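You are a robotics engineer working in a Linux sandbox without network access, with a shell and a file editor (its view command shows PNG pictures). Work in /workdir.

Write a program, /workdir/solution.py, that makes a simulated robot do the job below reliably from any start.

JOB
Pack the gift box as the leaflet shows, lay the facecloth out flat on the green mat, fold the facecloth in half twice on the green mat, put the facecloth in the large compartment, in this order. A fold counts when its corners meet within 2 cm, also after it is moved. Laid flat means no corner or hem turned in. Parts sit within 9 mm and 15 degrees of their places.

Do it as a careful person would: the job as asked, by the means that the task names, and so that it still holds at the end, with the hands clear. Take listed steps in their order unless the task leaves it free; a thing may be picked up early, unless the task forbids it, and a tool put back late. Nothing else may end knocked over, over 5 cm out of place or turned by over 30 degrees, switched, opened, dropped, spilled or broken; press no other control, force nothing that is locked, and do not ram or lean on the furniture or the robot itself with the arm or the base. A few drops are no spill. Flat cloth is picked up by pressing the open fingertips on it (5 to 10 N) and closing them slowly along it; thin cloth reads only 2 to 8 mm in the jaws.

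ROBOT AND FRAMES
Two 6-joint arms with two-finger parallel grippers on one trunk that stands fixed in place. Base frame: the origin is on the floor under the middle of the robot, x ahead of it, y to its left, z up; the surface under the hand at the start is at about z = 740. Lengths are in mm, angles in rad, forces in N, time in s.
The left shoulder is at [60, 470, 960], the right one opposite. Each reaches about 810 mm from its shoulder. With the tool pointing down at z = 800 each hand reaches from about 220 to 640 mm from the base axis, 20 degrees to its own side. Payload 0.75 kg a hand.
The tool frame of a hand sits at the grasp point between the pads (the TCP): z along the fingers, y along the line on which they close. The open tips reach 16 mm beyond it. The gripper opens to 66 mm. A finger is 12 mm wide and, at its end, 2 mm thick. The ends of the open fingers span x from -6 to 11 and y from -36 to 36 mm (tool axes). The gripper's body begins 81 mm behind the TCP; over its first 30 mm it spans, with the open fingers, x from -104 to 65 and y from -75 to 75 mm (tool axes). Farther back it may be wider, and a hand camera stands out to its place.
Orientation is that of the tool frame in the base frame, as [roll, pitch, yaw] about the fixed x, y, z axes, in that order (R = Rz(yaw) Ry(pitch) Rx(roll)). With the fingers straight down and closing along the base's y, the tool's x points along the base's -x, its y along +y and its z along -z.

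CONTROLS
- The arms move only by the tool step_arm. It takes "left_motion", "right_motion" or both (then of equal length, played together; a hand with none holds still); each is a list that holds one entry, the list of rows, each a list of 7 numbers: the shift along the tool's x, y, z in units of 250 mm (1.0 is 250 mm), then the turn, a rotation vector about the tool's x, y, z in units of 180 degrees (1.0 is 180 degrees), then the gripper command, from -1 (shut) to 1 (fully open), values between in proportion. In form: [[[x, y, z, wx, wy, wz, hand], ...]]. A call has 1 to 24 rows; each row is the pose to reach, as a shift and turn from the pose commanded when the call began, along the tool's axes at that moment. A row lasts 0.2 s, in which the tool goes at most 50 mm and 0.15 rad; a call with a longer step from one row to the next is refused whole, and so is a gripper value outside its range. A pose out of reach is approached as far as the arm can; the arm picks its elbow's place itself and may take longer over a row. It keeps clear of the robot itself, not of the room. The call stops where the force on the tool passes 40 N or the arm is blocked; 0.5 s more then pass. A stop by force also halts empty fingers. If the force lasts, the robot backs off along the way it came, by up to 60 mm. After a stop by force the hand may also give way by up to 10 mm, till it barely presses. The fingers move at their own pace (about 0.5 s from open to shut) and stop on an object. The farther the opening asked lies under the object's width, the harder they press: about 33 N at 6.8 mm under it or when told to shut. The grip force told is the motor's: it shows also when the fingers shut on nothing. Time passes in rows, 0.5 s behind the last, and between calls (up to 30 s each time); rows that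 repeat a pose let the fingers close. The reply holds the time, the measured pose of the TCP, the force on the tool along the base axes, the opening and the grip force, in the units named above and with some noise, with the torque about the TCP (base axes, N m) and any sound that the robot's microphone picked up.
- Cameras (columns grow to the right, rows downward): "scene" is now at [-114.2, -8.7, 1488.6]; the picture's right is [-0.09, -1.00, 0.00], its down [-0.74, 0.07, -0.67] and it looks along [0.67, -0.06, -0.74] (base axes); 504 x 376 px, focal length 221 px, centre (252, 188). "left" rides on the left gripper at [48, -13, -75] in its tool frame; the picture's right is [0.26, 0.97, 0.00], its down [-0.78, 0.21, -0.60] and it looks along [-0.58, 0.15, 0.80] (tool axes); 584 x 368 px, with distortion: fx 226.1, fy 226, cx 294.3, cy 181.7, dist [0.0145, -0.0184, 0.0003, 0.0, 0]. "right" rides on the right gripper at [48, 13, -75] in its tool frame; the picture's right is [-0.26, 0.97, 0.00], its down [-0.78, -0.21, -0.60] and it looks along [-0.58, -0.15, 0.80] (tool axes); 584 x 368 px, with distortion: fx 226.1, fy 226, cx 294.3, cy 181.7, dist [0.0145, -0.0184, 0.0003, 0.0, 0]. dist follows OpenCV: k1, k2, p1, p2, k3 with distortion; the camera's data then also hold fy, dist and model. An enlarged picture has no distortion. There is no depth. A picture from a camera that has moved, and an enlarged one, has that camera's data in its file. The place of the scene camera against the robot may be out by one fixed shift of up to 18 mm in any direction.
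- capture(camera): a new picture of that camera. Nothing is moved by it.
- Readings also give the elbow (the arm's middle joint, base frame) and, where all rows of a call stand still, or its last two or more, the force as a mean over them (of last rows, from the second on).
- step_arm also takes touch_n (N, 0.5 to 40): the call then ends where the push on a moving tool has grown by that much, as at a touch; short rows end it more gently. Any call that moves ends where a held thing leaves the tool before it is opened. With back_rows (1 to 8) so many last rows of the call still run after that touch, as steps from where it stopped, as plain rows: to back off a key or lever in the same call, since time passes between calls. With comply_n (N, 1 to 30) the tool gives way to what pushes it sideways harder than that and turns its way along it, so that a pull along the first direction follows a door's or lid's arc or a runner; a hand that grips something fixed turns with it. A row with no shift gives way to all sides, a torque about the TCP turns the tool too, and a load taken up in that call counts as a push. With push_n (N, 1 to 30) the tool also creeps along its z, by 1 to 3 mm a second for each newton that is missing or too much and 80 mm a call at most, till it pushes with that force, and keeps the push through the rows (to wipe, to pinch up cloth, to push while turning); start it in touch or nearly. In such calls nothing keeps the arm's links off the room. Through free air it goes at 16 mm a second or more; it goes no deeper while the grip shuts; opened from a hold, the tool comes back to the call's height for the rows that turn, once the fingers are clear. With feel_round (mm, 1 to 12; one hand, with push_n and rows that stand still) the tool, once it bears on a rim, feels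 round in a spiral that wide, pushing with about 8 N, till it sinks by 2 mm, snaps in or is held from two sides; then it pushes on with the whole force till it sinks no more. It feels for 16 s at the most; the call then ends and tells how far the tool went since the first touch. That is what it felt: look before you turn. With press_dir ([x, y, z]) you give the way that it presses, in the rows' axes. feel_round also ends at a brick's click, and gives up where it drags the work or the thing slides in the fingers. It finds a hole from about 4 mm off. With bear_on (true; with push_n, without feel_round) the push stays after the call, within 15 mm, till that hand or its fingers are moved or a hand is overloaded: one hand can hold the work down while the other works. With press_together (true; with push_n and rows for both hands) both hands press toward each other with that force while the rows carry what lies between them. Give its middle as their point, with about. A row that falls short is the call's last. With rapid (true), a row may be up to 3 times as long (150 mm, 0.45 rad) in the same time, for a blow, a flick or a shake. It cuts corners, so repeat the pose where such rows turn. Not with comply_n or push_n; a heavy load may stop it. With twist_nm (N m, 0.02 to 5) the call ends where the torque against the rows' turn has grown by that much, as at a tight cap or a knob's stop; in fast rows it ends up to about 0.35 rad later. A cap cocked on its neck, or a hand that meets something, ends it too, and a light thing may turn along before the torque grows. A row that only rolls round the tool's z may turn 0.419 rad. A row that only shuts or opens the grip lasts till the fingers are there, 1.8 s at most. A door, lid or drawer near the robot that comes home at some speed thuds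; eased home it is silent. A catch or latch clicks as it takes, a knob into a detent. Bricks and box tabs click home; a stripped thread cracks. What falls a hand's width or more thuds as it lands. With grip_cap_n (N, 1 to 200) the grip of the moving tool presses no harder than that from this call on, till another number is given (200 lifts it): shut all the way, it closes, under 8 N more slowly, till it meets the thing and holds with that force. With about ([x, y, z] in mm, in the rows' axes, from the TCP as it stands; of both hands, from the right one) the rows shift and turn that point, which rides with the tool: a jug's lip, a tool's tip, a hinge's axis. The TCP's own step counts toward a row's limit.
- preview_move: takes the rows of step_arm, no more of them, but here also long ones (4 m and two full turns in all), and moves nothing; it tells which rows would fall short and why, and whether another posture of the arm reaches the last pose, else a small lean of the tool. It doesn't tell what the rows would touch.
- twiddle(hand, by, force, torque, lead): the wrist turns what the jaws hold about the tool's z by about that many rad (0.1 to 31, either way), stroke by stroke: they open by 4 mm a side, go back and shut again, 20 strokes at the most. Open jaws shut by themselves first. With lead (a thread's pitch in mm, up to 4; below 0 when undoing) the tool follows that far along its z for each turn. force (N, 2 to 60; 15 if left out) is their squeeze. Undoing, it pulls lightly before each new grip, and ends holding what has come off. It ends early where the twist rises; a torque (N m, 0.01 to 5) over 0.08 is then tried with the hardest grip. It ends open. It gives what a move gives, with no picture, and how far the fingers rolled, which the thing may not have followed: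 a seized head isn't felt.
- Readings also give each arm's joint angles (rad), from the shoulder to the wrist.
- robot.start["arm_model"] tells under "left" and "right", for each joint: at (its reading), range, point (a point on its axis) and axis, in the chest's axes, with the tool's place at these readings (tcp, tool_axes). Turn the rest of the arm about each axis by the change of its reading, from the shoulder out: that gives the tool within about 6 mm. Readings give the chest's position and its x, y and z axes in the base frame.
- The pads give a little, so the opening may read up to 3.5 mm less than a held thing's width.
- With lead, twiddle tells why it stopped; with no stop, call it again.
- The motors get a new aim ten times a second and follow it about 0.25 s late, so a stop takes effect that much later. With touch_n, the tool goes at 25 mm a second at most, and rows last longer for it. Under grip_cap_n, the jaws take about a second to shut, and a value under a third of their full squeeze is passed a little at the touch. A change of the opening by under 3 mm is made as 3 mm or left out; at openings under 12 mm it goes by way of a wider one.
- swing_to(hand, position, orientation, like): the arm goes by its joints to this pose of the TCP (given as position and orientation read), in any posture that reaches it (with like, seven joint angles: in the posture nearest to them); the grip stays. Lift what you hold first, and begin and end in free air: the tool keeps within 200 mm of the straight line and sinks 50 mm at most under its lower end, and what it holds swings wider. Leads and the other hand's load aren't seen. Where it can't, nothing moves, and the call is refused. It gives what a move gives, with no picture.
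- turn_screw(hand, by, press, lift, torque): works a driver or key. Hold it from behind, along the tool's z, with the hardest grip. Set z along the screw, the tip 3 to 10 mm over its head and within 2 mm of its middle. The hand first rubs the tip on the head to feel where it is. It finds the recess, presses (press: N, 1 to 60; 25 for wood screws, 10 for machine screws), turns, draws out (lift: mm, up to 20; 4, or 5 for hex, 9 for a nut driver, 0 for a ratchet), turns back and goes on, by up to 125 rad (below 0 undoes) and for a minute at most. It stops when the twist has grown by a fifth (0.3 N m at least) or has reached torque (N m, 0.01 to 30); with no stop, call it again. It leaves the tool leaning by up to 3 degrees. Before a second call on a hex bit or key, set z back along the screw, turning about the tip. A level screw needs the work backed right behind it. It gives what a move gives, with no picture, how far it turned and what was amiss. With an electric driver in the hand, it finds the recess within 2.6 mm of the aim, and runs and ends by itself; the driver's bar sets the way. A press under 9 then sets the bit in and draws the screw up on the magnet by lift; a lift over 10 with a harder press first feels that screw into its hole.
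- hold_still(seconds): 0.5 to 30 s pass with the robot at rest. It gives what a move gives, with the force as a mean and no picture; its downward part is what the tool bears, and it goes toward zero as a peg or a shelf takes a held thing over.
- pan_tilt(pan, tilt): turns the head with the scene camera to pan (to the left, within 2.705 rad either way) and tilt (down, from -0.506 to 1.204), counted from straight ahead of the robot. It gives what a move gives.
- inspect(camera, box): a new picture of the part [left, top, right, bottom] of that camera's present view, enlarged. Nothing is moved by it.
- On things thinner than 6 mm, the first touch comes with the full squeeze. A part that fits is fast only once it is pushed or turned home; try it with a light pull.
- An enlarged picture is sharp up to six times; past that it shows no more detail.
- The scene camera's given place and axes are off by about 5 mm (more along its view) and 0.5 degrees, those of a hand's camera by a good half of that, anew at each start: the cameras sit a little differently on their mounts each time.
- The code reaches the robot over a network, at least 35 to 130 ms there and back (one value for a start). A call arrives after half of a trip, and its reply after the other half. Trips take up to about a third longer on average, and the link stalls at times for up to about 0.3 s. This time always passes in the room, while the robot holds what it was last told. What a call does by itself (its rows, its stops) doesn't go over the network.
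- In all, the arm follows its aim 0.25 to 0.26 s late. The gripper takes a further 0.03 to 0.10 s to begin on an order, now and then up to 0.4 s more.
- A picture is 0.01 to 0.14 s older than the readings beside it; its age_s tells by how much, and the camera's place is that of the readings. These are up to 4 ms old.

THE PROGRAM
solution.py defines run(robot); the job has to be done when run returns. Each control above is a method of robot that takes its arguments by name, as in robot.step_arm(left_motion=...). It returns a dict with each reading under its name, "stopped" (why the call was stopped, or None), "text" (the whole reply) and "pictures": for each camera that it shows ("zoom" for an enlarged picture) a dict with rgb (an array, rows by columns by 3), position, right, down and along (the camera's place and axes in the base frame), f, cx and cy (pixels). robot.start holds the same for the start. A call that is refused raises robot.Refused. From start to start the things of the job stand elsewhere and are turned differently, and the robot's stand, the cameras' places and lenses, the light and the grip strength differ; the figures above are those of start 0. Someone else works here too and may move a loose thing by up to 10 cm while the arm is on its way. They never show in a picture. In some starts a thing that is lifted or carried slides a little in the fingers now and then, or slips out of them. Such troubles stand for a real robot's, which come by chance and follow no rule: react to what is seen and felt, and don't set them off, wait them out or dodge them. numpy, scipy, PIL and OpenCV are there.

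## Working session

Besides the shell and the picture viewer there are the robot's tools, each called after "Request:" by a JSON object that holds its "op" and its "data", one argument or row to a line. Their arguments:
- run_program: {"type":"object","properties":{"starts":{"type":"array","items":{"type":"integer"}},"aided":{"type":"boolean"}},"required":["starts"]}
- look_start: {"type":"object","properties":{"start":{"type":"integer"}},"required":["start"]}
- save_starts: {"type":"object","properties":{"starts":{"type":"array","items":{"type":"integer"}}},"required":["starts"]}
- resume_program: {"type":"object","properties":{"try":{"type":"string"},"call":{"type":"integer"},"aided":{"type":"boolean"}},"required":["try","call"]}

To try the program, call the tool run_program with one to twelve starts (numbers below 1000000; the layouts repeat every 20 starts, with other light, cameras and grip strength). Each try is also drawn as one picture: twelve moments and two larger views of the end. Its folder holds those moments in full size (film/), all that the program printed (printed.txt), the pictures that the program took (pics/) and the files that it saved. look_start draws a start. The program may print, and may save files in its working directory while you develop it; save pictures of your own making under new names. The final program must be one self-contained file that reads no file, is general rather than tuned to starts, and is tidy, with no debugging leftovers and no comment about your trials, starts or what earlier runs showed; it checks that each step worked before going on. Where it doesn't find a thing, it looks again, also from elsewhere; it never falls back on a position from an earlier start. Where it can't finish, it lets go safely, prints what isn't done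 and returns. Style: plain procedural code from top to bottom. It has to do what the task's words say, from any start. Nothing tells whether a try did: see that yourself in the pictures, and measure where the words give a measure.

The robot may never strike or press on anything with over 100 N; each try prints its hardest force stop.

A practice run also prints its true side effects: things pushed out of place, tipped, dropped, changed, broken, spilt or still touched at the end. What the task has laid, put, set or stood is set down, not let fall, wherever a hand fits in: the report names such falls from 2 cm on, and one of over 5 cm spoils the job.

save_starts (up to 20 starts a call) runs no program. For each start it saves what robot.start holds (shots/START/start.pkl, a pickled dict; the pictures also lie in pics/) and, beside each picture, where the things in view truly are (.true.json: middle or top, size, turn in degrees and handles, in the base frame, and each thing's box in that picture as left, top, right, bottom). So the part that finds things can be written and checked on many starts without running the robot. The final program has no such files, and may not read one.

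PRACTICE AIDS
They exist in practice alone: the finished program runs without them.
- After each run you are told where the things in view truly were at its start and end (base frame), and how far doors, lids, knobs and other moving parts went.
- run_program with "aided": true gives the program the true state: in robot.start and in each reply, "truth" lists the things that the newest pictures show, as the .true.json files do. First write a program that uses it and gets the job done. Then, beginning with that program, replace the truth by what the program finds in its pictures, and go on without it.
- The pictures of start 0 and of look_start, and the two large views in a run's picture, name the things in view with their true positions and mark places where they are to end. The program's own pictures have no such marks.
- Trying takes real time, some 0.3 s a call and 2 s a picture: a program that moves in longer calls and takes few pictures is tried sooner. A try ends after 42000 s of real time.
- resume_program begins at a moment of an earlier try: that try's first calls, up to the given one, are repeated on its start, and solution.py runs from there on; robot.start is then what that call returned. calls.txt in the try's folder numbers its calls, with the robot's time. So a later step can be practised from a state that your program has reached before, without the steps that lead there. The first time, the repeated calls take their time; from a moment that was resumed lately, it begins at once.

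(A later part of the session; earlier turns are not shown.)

```bash
cd /workdir && ls dev && wc -l dev/m*.py
```

```text
b.sh
drawtop.py
e1.py
e2.py
e3.py
fric0.py
fric1.py
fric2.py
gd.py
harness.py
kin0.py
lay.py
lib0.py
m0_core.py
m1_vision.py
m2_calib.py
m3_goodsee.py
m4_goods.py
m5_clothsee.py
m6_cloth.py
mont.py
off.py
pnp0.py
sheet.py
t1.py
t10.py
t11.py
t12.py
t13.py
t14.py
t15.py
t16.py
t17.py
t18.py
t19.py
t2.py
t20.py
t21.py
t22.py
t3.py
t4.py
t5.py
t6.py
t7.py
t8.py
t9.py
tops.py
x1.py
x10.py
x2.py
x3.py
x4.py
x5.py
x6.py
x7.py
x8.py
x9.py
x_common.py
  313 dev/m0_core.py
  207 dev/m1_vision.py
  232 dev/m2_calib.py
  311 dev/m3_goodsee.py
  225 dev/m4_goods.py
  202 dev/m5_clothsee.py
  398 dev/m6_cloth.py
   12 dev/mont.py
 1900 total
```

```bash
cd /workdir && cat dev/m0_core.py dev/m1_vision.py
```

```text
"""Pack the gift box, then flatten the facecloth, fold it twice and put it in the box.

Lengths are in mm, in a frame in which the table top lies at z = TABLE.  A hand pose is
[x, y, z, yaw, lean_x, lean_y] (degrees): the tool points down, is turned by yaw about the
vertical, and its fingers then lean toward (lean_x, lean_y).
"""
import itertools

import cv2
import numpy as np
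from scipy import ndimage
from scipy.spatial.transform import Rotation

TABLE = 740.0
TIP = 16.0                                  # the fingertips reach this far beyond the TCP
FINGER = [(16, (-6, 6), 2), (-20, (-9, 13), 17), (-50, (-13, 20), 34), (-68, (-14, 20), 40)]   # z, x span, thickness
ROW_SHIFT, ROW_TURN = 49.0, 0.145             # the most that one row may do
HANDS = ('left', 'right')
MIRROR = {'left': -1.0, 'right': 1.0}       # sense of the waist and roll joints
JOINTS = [0, 1, 3, 4, 5, 6]                 # the readings that belong to real joints
PARK = {'left': [250, 480, 1080, 0, 0, 0], 'right': [230, -600, 1080, 0, 0, 0]}
DOWN = np.diag([-1.0, 1.0, -1.0])
UP = np.array([0.0, 0.0, 1.0])

S = {}                                      # the robot, and all that has been measured


# ---------------------------------------------------------------- geometry

def vec(*values):
    return np.array(values, float)


def norm(v):
    return float(np.linalg.norm(v))


def unit(v):
    v = np.asarray(v, float)
    return v / (np.linalg.norm(v, axis=-1, keepdims=True) + 1e-12)


def rot(rotation_vector):
    return cv2.Rodrigues(np.asarray(rotation_vector, float))[0]


def rotvec(matrix):
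    return cv2.Rodrigues(np.ascontiguousarray(matrix[:3, :3]))[0].ravel()


def rot_y(angle):
    c, s = np.cos(angle), np.sin(angle)
    return np.array([[c, 0, s], [0, 1, 0], [-s, 0, c]])


def rot_z(angle):
    c, s = np.cos(angle), np.sin(angle)
    return np.array([[c, -s, 0], [s, c, 0], [0, 0, 1]])


def frame(rotation, position):
    matrix = np.eye(4)
    matrix[:3, :3], matrix[:3, 3] = rotation, position
    return matrix


def flat_frame(x, y, z, yaw):
    return frame(rot_z(np.radians(yaw)), (x, y, z))


def carry(matrix, points):
    return np.asarray(points, float) @ matrix[:3, :3].T + matrix[:3, 3]


def wrap(degrees, period=360.0):
    return (degrees + period / 2) % period - period / 2


def bearing(v):
    return float(np.degrees(np.arctan2(v[1], v[0])))


def heading(degrees):
    return vec(np.cos(np.radians(degrees)), np.sin(np.radians(degrees)), 0)


def pose_at(point, yaw=0.0, lean=0.0, toward=None):
    """A hand pose whose fingers lean toward the bearing `toward` (the yaw, if not given)."""
    return np.r_[point, yaw, lean * heading(yaw if toward is None else toward)[:2]]


def shifted(pose, shift):
    return np.r_[pose[:3] + np.asarray(shift, float), pose[3:]]


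def pose_frame(pose):
    lean = rot(np.radians([pose[5], -pose[4], 0]))
    return frame(lean @ rot_z(np.radians(pose[3])) @ DOWN, pose[:3])


def frame_pose(hand, matrix):
    """The hand pose of a tool frame, with the yaw on the branch that the wrist can turn to."""
    fingers = matrix[:3, 2]
    lean = np.degrees(np.arccos(np.clip(-fingers[2], -1, 1))) * unit(fingers[:2])
    yaw = bearing(-(rot(np.radians([lean[1], -lean[0], 0])).T @ matrix[:3, 0]))
    outward = bearing(matrix[:3, 3] - S['shoulder'][hand])
    return np.r_[matrix[:3, 3], outward + wrap(yaw - outward), lean]


# ---------------------------------------------------------------- the arms

def model_tool(hand, q):
    """The tool frame that the robot itself reckons from the joint angles q."""
    upper, bend, fore, palm = S['links']
    waist = rot_z(MIRROR[hand] * q[0])
    forearm = waist @ rot_y(q[1] + q[2])
    tool = forearm @ rot_z(MIRROR[hand] * q[3]) @ rot_y(q[4]) @ rot_z(MIRROR[hand] * q[5])
    wrist = S['shoulder'][hand] + upper * (waist @ rot_y(q[1] + bend))[:, 2] + fore * forearm[:, 2]
    return frame(tool, wrist + palm * tool[:, 2])


def model_joints(hand, tool):
    """The inverse of model_tool, or None where the arm is too short."""
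    upper, bend, fore, palm = S['links']
    wrist = tool[:3, 3] - palm * tool[:3, 2] - S['shoulder'][hand]
    span = norm(wrist)
    if span > upper + fore - 0.5:
        return None
    waist = np.arctan2(wrist[1], wrist[0])
    lift = np.arccos(wrist[2] / span) - np.arccos((upper ** 2 + span ** 2 - fore ** 2) / (2 * upper * span))
    elbow = np.arccos((span ** 2 - upper ** 2 - fore ** 2) / (2 * upper * fore))
    rest = (rot_z(waist) @ rot_y(lift + elbow)).T @ tool[:3, :3]
    roll, spin = np.arctan2(rest[1, 2], rest[0, 2]), np.arctan2(rest[2, 1], -rest[2, 0])
    side = MIRROR[hand]
    return vec(side * waist, lift - bend, elbow + bend, side * roll, np.arccos(np.clip(rest[2, 2], -1, 1)), side * spin)


def true_tool(hand, q, errors=None):
    """Where the tool truly is, given the arm's calibrated joint offsets and mounting."""
    errors = S['errors'][hand] if errors is None else errors
    return arm_mount(hand, errors) @ model_tool(hand, q + errors[:6])


def arm_mount(hand, errors):
    lean = rot([errors[9], errors[10], 0])
    return frame(lean, S['shoulder'][hand] - lean @ S['shoulder'][hand] + errors[6:9])


def joints_for(hand, pose):
    """The joint readings at which the tool truly stands at this pose, or None."""
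    errors = S['errors'][hand]
    q = model_joints(hand, np.linalg.inv(arm_mount(hand, errors)) @ pose_frame(pose))
    return None if q is None else q - errors[:6]


def reachable(hand, pose):
    """Whether the pose keeps the arm short of full stretch, of its joint limits and of a straight wrist."""
    q = joints_for(hand, pose)
    if q is None or abs(pose[3] - bearing(pose[:3] - S['shoulder'][hand])) > 175:
        return False
    low, high = S['limits'][hand]
    return bool(np.all(q > low + 0.1) and np.all(q < high - 0.035) and q[2] > 0.5 and q[4] > 0.2)


def read_tool(hand):
    roll, pitch, yaw = S['reply'][hand + '_orientation']
    return frame(rot_z(yaw) @ rot_y(pitch) @ rot([roll, 0, 0]), S['reply'][hand + '_position'])


def read_joints(hand):
    q = model_joints(hand, read_tool(hand))
    return np.array(S['reply'][hand + '_joint angles'])[JOINTS] if q is None else q


def tool_now(hand):
    return true_tool(hand, read_joints(hand))


def opening(hand):
    return S['reply'][hand + '_grip_width']


def joint_lead(hand, q):
    """How far the command must run ahead of each soft joint to make up for sag and friction."""
    upper, bend, fore, palm = S['links']
    elbow_arm = (fore * np.sin(q[1] + q[2]) + palm / 2 * np.sin(q[1] + q[2] + q[4])) / 1000
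    shoulder_arm = elbow_arm + upper * np.sin(q[1] + bend) / 1000
    sag = vec(0, 2 - 44 * shoulder_arm, -36 * elbow_arm, 0, 0, 0)
    friction = vec(4.5, 1 + 25 * shoulder_arm, 10, 3.5, 3.5, 5.5)
    return (sag + friction * S['sliding'][hand]) / 1000 + S['trim'][hand]


def start_robot(robot):
    model = robot.start['arm_model']
    points, at = np.array(model['left']['point']), model['left']['at']
    upper = points[3] - points[1]
    S.update(robot=robot, reply=robot.start, scene_error=np.zeros(6))
    S['links'] = (norm(upper), np.arccos(upper[2] / norm(upper)) - at[1],
                  norm(points[5] - points[3]), norm(model['left']['tcp'] - points[5]))
    for key in ('shoulder', 'limits', 'errors', 'trim', 'sliding', 'command', 'unsure', 'aim', 'width', 'camera', 'whole', 'mat_tint', 'body'):
        S[key] = {}
    for hand in HANDS:
        S['shoulder'][hand] = np.add(model[hand]['point'][1], robot.start['chest position'])
        S['limits'][hand] = np.array(model[hand]['range'])[JOINTS].T
        S['errors'][hand], S['trim'][hand], S['sliding'][hand] = np.zeros(17), np.zeros(6), np.zeros(6)
        S['command'][hand], S['unsure'][hand], S['width'][hand] = read_tool(hand), True, 66.0
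        S['aim'][hand] = frame_pose(hand, tool_now(hand))
        S['camera'][hand] = np.linalg.inv(read_tool(hand)) @ told_camera(robot.start['pictures'][hand])


def pin_command(hand):
    """Rows are relative to the commanded pose, which a stop leaves in doubt: command it outright."""
    q = read_joints(hand)
    S['trim'][hand] = np.zeros(6)
    tool = model_tool(hand, q + joint_lead(hand, q))
    angles = [np.arctan2(tool[2, 1], tool[2, 2]), -np.arcsin(tool[2, 0]), np.arctan2(tool[1, 0], tool[0, 0])]
    try:
        S['reply'] = S['robot'].swing_to(hand=hand, position=tool[:3, 3].tolist(), orientation=np.array(angles).tolist(),
                                         like=S['reply'][hand + '_joint angles'])
    except S['robot'].Refused:
        return
    S['command'][hand], S['unsure'][hand] = tool, bool(S['reply']['stopped'])


def command_frames(hand, poses):
    """The tool frames to command so that the arm truly passes through these poses."""
    frames, last = [S['command'][hand]], read_joints(hand)
    for pose in poses:
        while (q := joints_for(hand, pose)) is None:
            pose = shifted(pose, 3 * unit(S['shoulder'][hand] - pose[:3]))
        S['sliding'][hand] = np.clip(S['sliding'][hand] + (q - last) / 0.001, -1, 1)
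        step = np.linalg.inv(frames[-1]) @ model_tool(hand, q + joint_lead(hand, q))
        share = 1 / max(1, norm(step[:3, 3]) / ROW_SHIFT, norm(rotvec(step)) / ROW_TURN)
        frames.append(frames[-1] @ frame(rot(share * rotvec(step)), share * step[:3, 3]))
        last = q
    return frames[1:]


def play(paths, widths, **options):
    """One step_arm call through a pose and an opening per row.  True if nothing stopped it."""
    frames = {hand: command_frames(hand, poses) for hand, poses in paths.items()}
    for hand in paths:
        steps = [np.linalg.inv(S['command'][hand]) @ tool for tool in frames[hand]]
        options[hand + '_motion'] = [[[*(step[:3, 3] / 250).tolist(), *(rotvec(step) / np.pi).tolist(), float(width / 33 - 1)]
                                      for step, width in zip(steps, widths[hand])]]
    S['reply'] = S['robot'].step_arm(**options)
    stopped = S['reply']['stopped']
    for hand in paths:
        astray = norm(read_tool(hand)[:3, 3] - frames[hand][-1][:3, 3]) > 60
        S['command'][hand], S['aim'][hand], S['width'][hand] = frames[hand][-1], paths[hand][-1], widths[hand][-1]
        if stopped or astray or 'push_n' in options:
            S['command'][hand], S['aim'][hand] = read_tool(hand), frame_pose(hand, tool_now(hand))
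            S['unsure'][hand] = True
    return not stopped


def move(routes, widths=None, step=30.0, turn=6.0, rest=0, **options):
    """Take the hands together along straight legs through their waypoints (one or a list each).

    `step` and `turn` are the most that a row may do; `widths` are the openings to reach meanwhile.
    """
    routes = {hand: np.atleast_2d(np.array(route, float)) for hand, route in routes.items()}
    for hand in routes:
        if S['unsure'][hand] and S['aim'][hand][2] > TABLE + 190:
            pin_command(hand)
    paths = {hand: [S['aim'][hand]] for hand in routes}
    for leg in range(max(map(len, routes.values()))):
        spans = {hand: route[min(leg, len(route) - 1)] - paths[hand][-1] for hand, route in routes.items()}
        rows = int(np.ceil(max(max(norm(d[:3]) / step, norm(d[3:]) / turn, 0.5) for d in spans.values())))
        for hand, span in spans.items():
            paths[hand] += [paths[hand][-1] + span * (row + 1) / rows for row in range(rows)]
    jaws = {hand: np.linspace(S['width'][hand], (widths or {}).get(hand, S['width'][hand]), len(path)) for hand, path in paths.items()}
    paths = {hand: path[1:] + path[-1:] * rest for hand, path in paths.items()}
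    jaws = {hand: [*jaw[1:], *[jaw[-1]] * rest] for hand, jaw in jaws.items()}
    total = len(next(iter(paths.values())))
    for rows in np.array_split(np.arange(total), int(np.ceil(total / 24))):
        part = slice(rows[0], rows[-1] + 1)
        if not play({h: paths[h][part] for h in paths}, {h: jaws[h][part] for h in paths}, **options):
            return False
    return True


def go(hand, route, width=None, **options):
    return move({hand: route}, None if width is None else {hand: width}, **options)


def settle(*hands, within=1.0, tries=3):
    """Correct hands in free air until they stand within so many mm of their aims."""
    for attempt in range(tries + 1):
        late = []
        for hand in hands:
            gap = np.linalg.inv(tool_now(hand)) @ pose_frame(S['aim'][hand])
            S['trim'][hand] += np.clip(joints_for(hand, S['aim'][hand]) - read_joints(hand), -0.03, 0.03) * abs(S['sliding'][hand])
            if max(norm(gap[:3, 3]), 80 * norm(rotvec(gap))) > within:
                late.append(hand)
        if not late or attempt == tries:
            return
        move({hand: S['aim'][hand] for hand in hands})


def set_jaws(widths, rows=1, **options):
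    """Open or shut hands where they stand, over so many rows."""
    paths = {hand: [S['aim'][hand]] * (rows + 1) for hand in widths}
    return play(paths, {hand: [*np.linspace(S['width'][hand], width, rows + 1)[1:], width] for hand, width in widths.items()}, **options)


def park(*hands):
    """Raise the hands, then take them out of the head camera's view of the table."""
    routes = {}
    for hand in hands:
        lift = max(0, TABLE + 230 - S['aim'][hand][2])
        routes[hand] = [within_reach(hand, shifted(S['aim'][hand], share * lift * UP)) for share in (0.4, 1)] + [PARK[hand]]
    move(routes)


# ---------------------------------------------------------------- pictures

def told_camera(picture):
    u, _, vt = np.linalg.svd(np.stack([picture['right'], picture['down'], picture['along']], axis=1))
    return frame(u @ vt, picture['position'])


def camera_frame(view, errors=None):
    """Where the camera of a view truly was, given the calibrated errors of the head or of its arm."""
    name = view['name']
    if name == 'scene':
        errors = S['scene_error'] if errors is None else errors
        return frame(rot(errors[3:]) @ view['told'][:3, :3], view['told'][:3, 3] + errors[:3])
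    errors = S['errors'][name] if errors is None else errors
    return true_tool(name, view['joints'], errors) @ frame(rot(errors[14:]), errors[11:14]) @ S['camera'][name]


def make_view(name, picture):
    view = dict(name=name, rgb=picture['rgb'], told=told_camera(picture), dist=picture.get('dist'),
                focal=vec(picture['f'], picture.get('fy', picture['f'])), centre=vec(picture['cx'], picture['cy']) - 0.5)
    if name != 'scene':
        view['joints'] = model_joints(name, view['told'] @ np.linalg.inv(S['camera'][name]))
        view['width'] = opening(name)
    view['frame'] = camera_frame(view)
    return view


def look(name):
    S['whole'][name] = make_view(name, S['robot'].capture(camera=name)['pictures'][name])
    return S['whole'][name]


def look_at(points, margin=20.0, name='scene'):
    """An enlarged picture of these points and their surroundings."""
    whole = dict(S['whole'][name])
    if name != 'scene':
        whole['joints'] = read_joints(name)
    whole['frame'] = camera_frame(whole)
    points = np.atleast_2d(points)
    pixels = project(whole, points)
    pad = margin * whole['focal'][0] / norm(points.mean(0) - whole['frame'][:3, 3])
    size = vec(*whole['rgb'].shape[1::-1])
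    box = [*np.clip(pixels.min(0) - pad, 0, size - 30), *np.clip(pixels.max(0) + pad, 30, size)]
    return make_view(name, S['robot'].inspect(camera=name, box=[int(round(edge)) for edge in box])['pictures']['zoom'])


def project(view, points, camera=None):
    """Pixel coordinates of points; those behind the camera land far outside the picture."""
    camera = view['frame'] if camera is None else camera
    local = (np.asarray(points, float) - camera[:3, 3]) @ camera[:3, :3]
    flat = local[..., :2] / np.maximum(local[..., 2:], 1e-3)
    if view['dist'] is not None:
        k1, k2, p1, p2, k3 = view['dist']
        x, y = np.clip(flat[..., 0], -3, 3), np.clip(flat[..., 1], -3, 3)
        r2 = np.minimum(x * x + y * y, 2.8)
        gain = 1 + r2 * (k1 + r2 * (k2 + r2 * k3))
        flat = np.stack([x * gain + 2 * p1 * x * y + p2 * (r2 + 2 * x * x), y * gain + 2 * p2 * x * y + p1 * (r2 + 2 * y * y)], -1)
    return np.clip(flat * view['focal'] + view['centre'], -5000, 5000)


def sight_lines(view, pixels):
    """Unit directions from the camera through these pixels."""
    flat = (np.asarray(pixels, float) - view['centre']) / view['focal']
    if view['dist'] is not None:
        flat = cv2.undistortPoints(flat.reshape(-1, 1, 2), np.eye(3), np.array(view['dist'], float)).reshape(flat.shape)
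    return unit(np.concatenate([flat, np.ones_like(flat[..., :1])], -1) @ view['frame'][:3, :3].T)


def on_level(view, pixels, z):
    """Where the sight lines through these pixels meet the level z."""
    eye, lines = view['frame'][:3, 3], sight_lines(view, pixels)
    return eye + lines * (z - eye[2]) / lines[..., 2:]


def sample(image, pixels):
    """The image at fractional pixels of any array shape; zero outside it."""
    flat = np.asarray(pixels, np.float32).reshape(-1, 2)
    padded = np.zeros((-(-len(flat) // 1024) * 1024, 2), np.float32)
    padded[:len(flat)] = flat
    values = cv2.remap(np.asarray(image, np.float32), padded.reshape(-1, 1024, 2), None, cv2.INTER_LINEAR)
    return values.reshape(len(padded), -1)[:len(flat)].reshape(np.shape(pixels)[:-1] + image.shape[2:])


def in_picture(view, pixels, border=2):
    return np.all((pixels > border) & (pixels < vec(*view['rgb'].shape[1::-1]) - 1 - border), axis=-1)


def level_grid(x_range, y_range, z, pitch):
    """Points of a level grid, indexed [x, y]."""
    x, y = np.meshgrid(np.arange(*x_range, pitch), np.arange(*y_range, pitch), indexing='ij')
    return np.stack([x, y, np.full_like(x, z, dtype=float)], -1)


def blur(image, sigma):
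    return cv2.GaussianBlur(np.asarray(image, np.float32), (0, 0), sigma)


def along_segments(segments, pitch):
    """Points along the segments, short of their ends, with the direction at each."""
    points, directions = [], []
    for a, b in np.array(segments, float):
        count = max(2, int(norm(b - a) / pitch))
        points += [a + (b - a) * (k + 0.5) / count for k in range(count)]
        directions += [unit(b - a)] * count
    return np.array(points), np.array(directions)


def cross_sections(view, image, points, directions, offsets):
    """The image across the model's edges: pixels, normals and one profile per point."""
    pixels = project(view, points)
    along = unit(project(view, points + directions) - pixels)
    normals = along[:, ::-1] * (-1, 1)
    across = pixels[:, None] + normals[:, None] * offsets[:, None]
    return pixels, normals, sum(sample(image, across + k * along[:, None]) for k in (-1.5, 0, 1.5)) / 3


def peaks(response, offsets, weights=1.0):
    """Offset and height of the best inner maximum in each row of the response."""
    inner = (response[:, 1:-1] >= response[:, :-2]) & (response[:, 1:-1] > response[:, 2:])
    best = ((response * weights)[:, 1:-1] * inner).argmax(1) + 1
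    rows = np.arange(len(best))
    before, top, after = (response[rows, best + k] for k in (-1, 0, 1))
    fraction = np.clip(0.5 * (before - after) / np.minimum(before - 2 * top + after, -1e-9), -1, 1)
    return offsets[best] + fraction * (offsets[1] - offsets[0]), top * inner[rows, best - 1]


def finger_points(width):
    """Corner points of the two fingers in the tool frame, at this opening."""
    shape = vec(*[(x, y + width / 2, z) for z, xs, thick in FINGER for x in xs for y in (0, thick)])
    return shape, shape * (1, -1, 1)


def hull_mask(view, points, grow=0, camera=None):
    mask = np.zeros(view['rgb'].shape[:2], np.uint8)
    outline = cv2.convexHull(np.round(project(view, points, camera) * 8).astype(np.int32))
    cv2.fillConvexPoly(mask, outline, 1, shift=3)
    if grow:
        cv2.polylines(mask, [outline], True, 1, 2 * grow, shift=3)
    return mask > 0


def clear_of_fingers(view, margin=10):
    """The pixels that a hand camera's own fingers leave free."""
    clear = np.ones(view['rgb'].shape[:2], bool)
    if view['name'] != 'scene':
        for finger in finger_points(view['width']):
            clear &= ~hull_mask(view, finger, margin, camera_mount(view['name']))
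    return clear


def log_colour(view, sigma=0.7):
    return np.log(blur(view['rgb'], sigma) + 8)


def greenness(view, sigma=0.7):
    """log(green / red): high on the mat, near zero on wood and cloth, low on the red box."""
    colour = log_colour(view, sigma)
    return colour[..., 1] - colour[..., 0]


def search_places(scorings, centre, reach, yaws, pitch=4.0):
    """Try a model at every place around `centre`; returns scores [yaw, x, y] and the places.

    A scoring is (view, image, model points, weights): the image is summed over the points.
    """
    count = int(reach / pitch)
    scores = np.zeros((len(yaws), 2 * count + 1, 2 * count + 1), np.float32)
    for view, image, points, weights in scorings:
        pad = int(np.hypot(points[:, 0], points[:, 1]).max() / pitch) + 2
        half = (count + pad + 0.5) * pitch
        for z in np.unique(points[:, 2]):
            grid = level_grid(*[(c - half + pitch / 2, c + half) for c in centre[:2]], z, pitch)
            layer, chosen = sample(image, project(view, grid)), points[:, 2] == z
            for k, yaw in enumerate(yaws):
                cells = np.round(points[chosen] @ rot_z(np.radians(yaw)).T / pitch).astype(int) + pad
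                for (i, j, _), weight in zip(cells, weights[chosen]):
                    scores[k] += weight * layer[i:i + 2 * count + 1, j:j + 2 * count + 1]
    offsets = np.arange(-count, count + 1) * pitch
    return scores, (np.asarray(yaws, float), centre[0] + offsets, centre[1] + offsets)


def best_place(scores, axes):
    k, i, j = np.unravel_index(scores.argmax(), scores.shape)
    return vec(axes[1][i], axes[2][j], axes[0][k]), float(scores[k, i, j])


def camera_mount(hand):
    errors = S['errors'][hand]
    return frame(rot(errors[14:]), errors[11:14]) @ S['camera'][hand]


def camera_pose(hand, eye, target, yaw, dip=17.0):
    """The hand pose that puts its camera at `eye`, with the target `dip` degrees off the fingers' line toward their gap."""
    mount, turn = camera_mount(hand)[:3, 3], rot_z(np.radians(yaw)) @ DOWN
    gaze, wanted = turn @ unit(vec(-np.tan(np.radians(dip)), -mount[1] / 91, 1)), unit(target - eye)
    turn = rot(unit(np.cross(gaze, wanted)) * np.arccos(np.clip(gaze @ wanted, -1, 1))) @ turn
    return frame_pose(hand, frame(turn, eye - turn @ mount))


def free_margin(hand, pose, points):
    """By how many pixels the points would keep off the picture's edge and the open fingers."""
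    view = dict(S['whole'][hand], width=66.0)
    if 'room' not in S['whole'][hand]:
        S['whole'][hand]['room'] = ndimage.distance_transform_edt(np.pad(clear_of_fingers(view, 4), 1))[1:-1, 1:-1]
    return float(sample(S['whole'][hand]['room'], project(view, points, pose_frame(pose) @ camera_mount(hand))).min())
```

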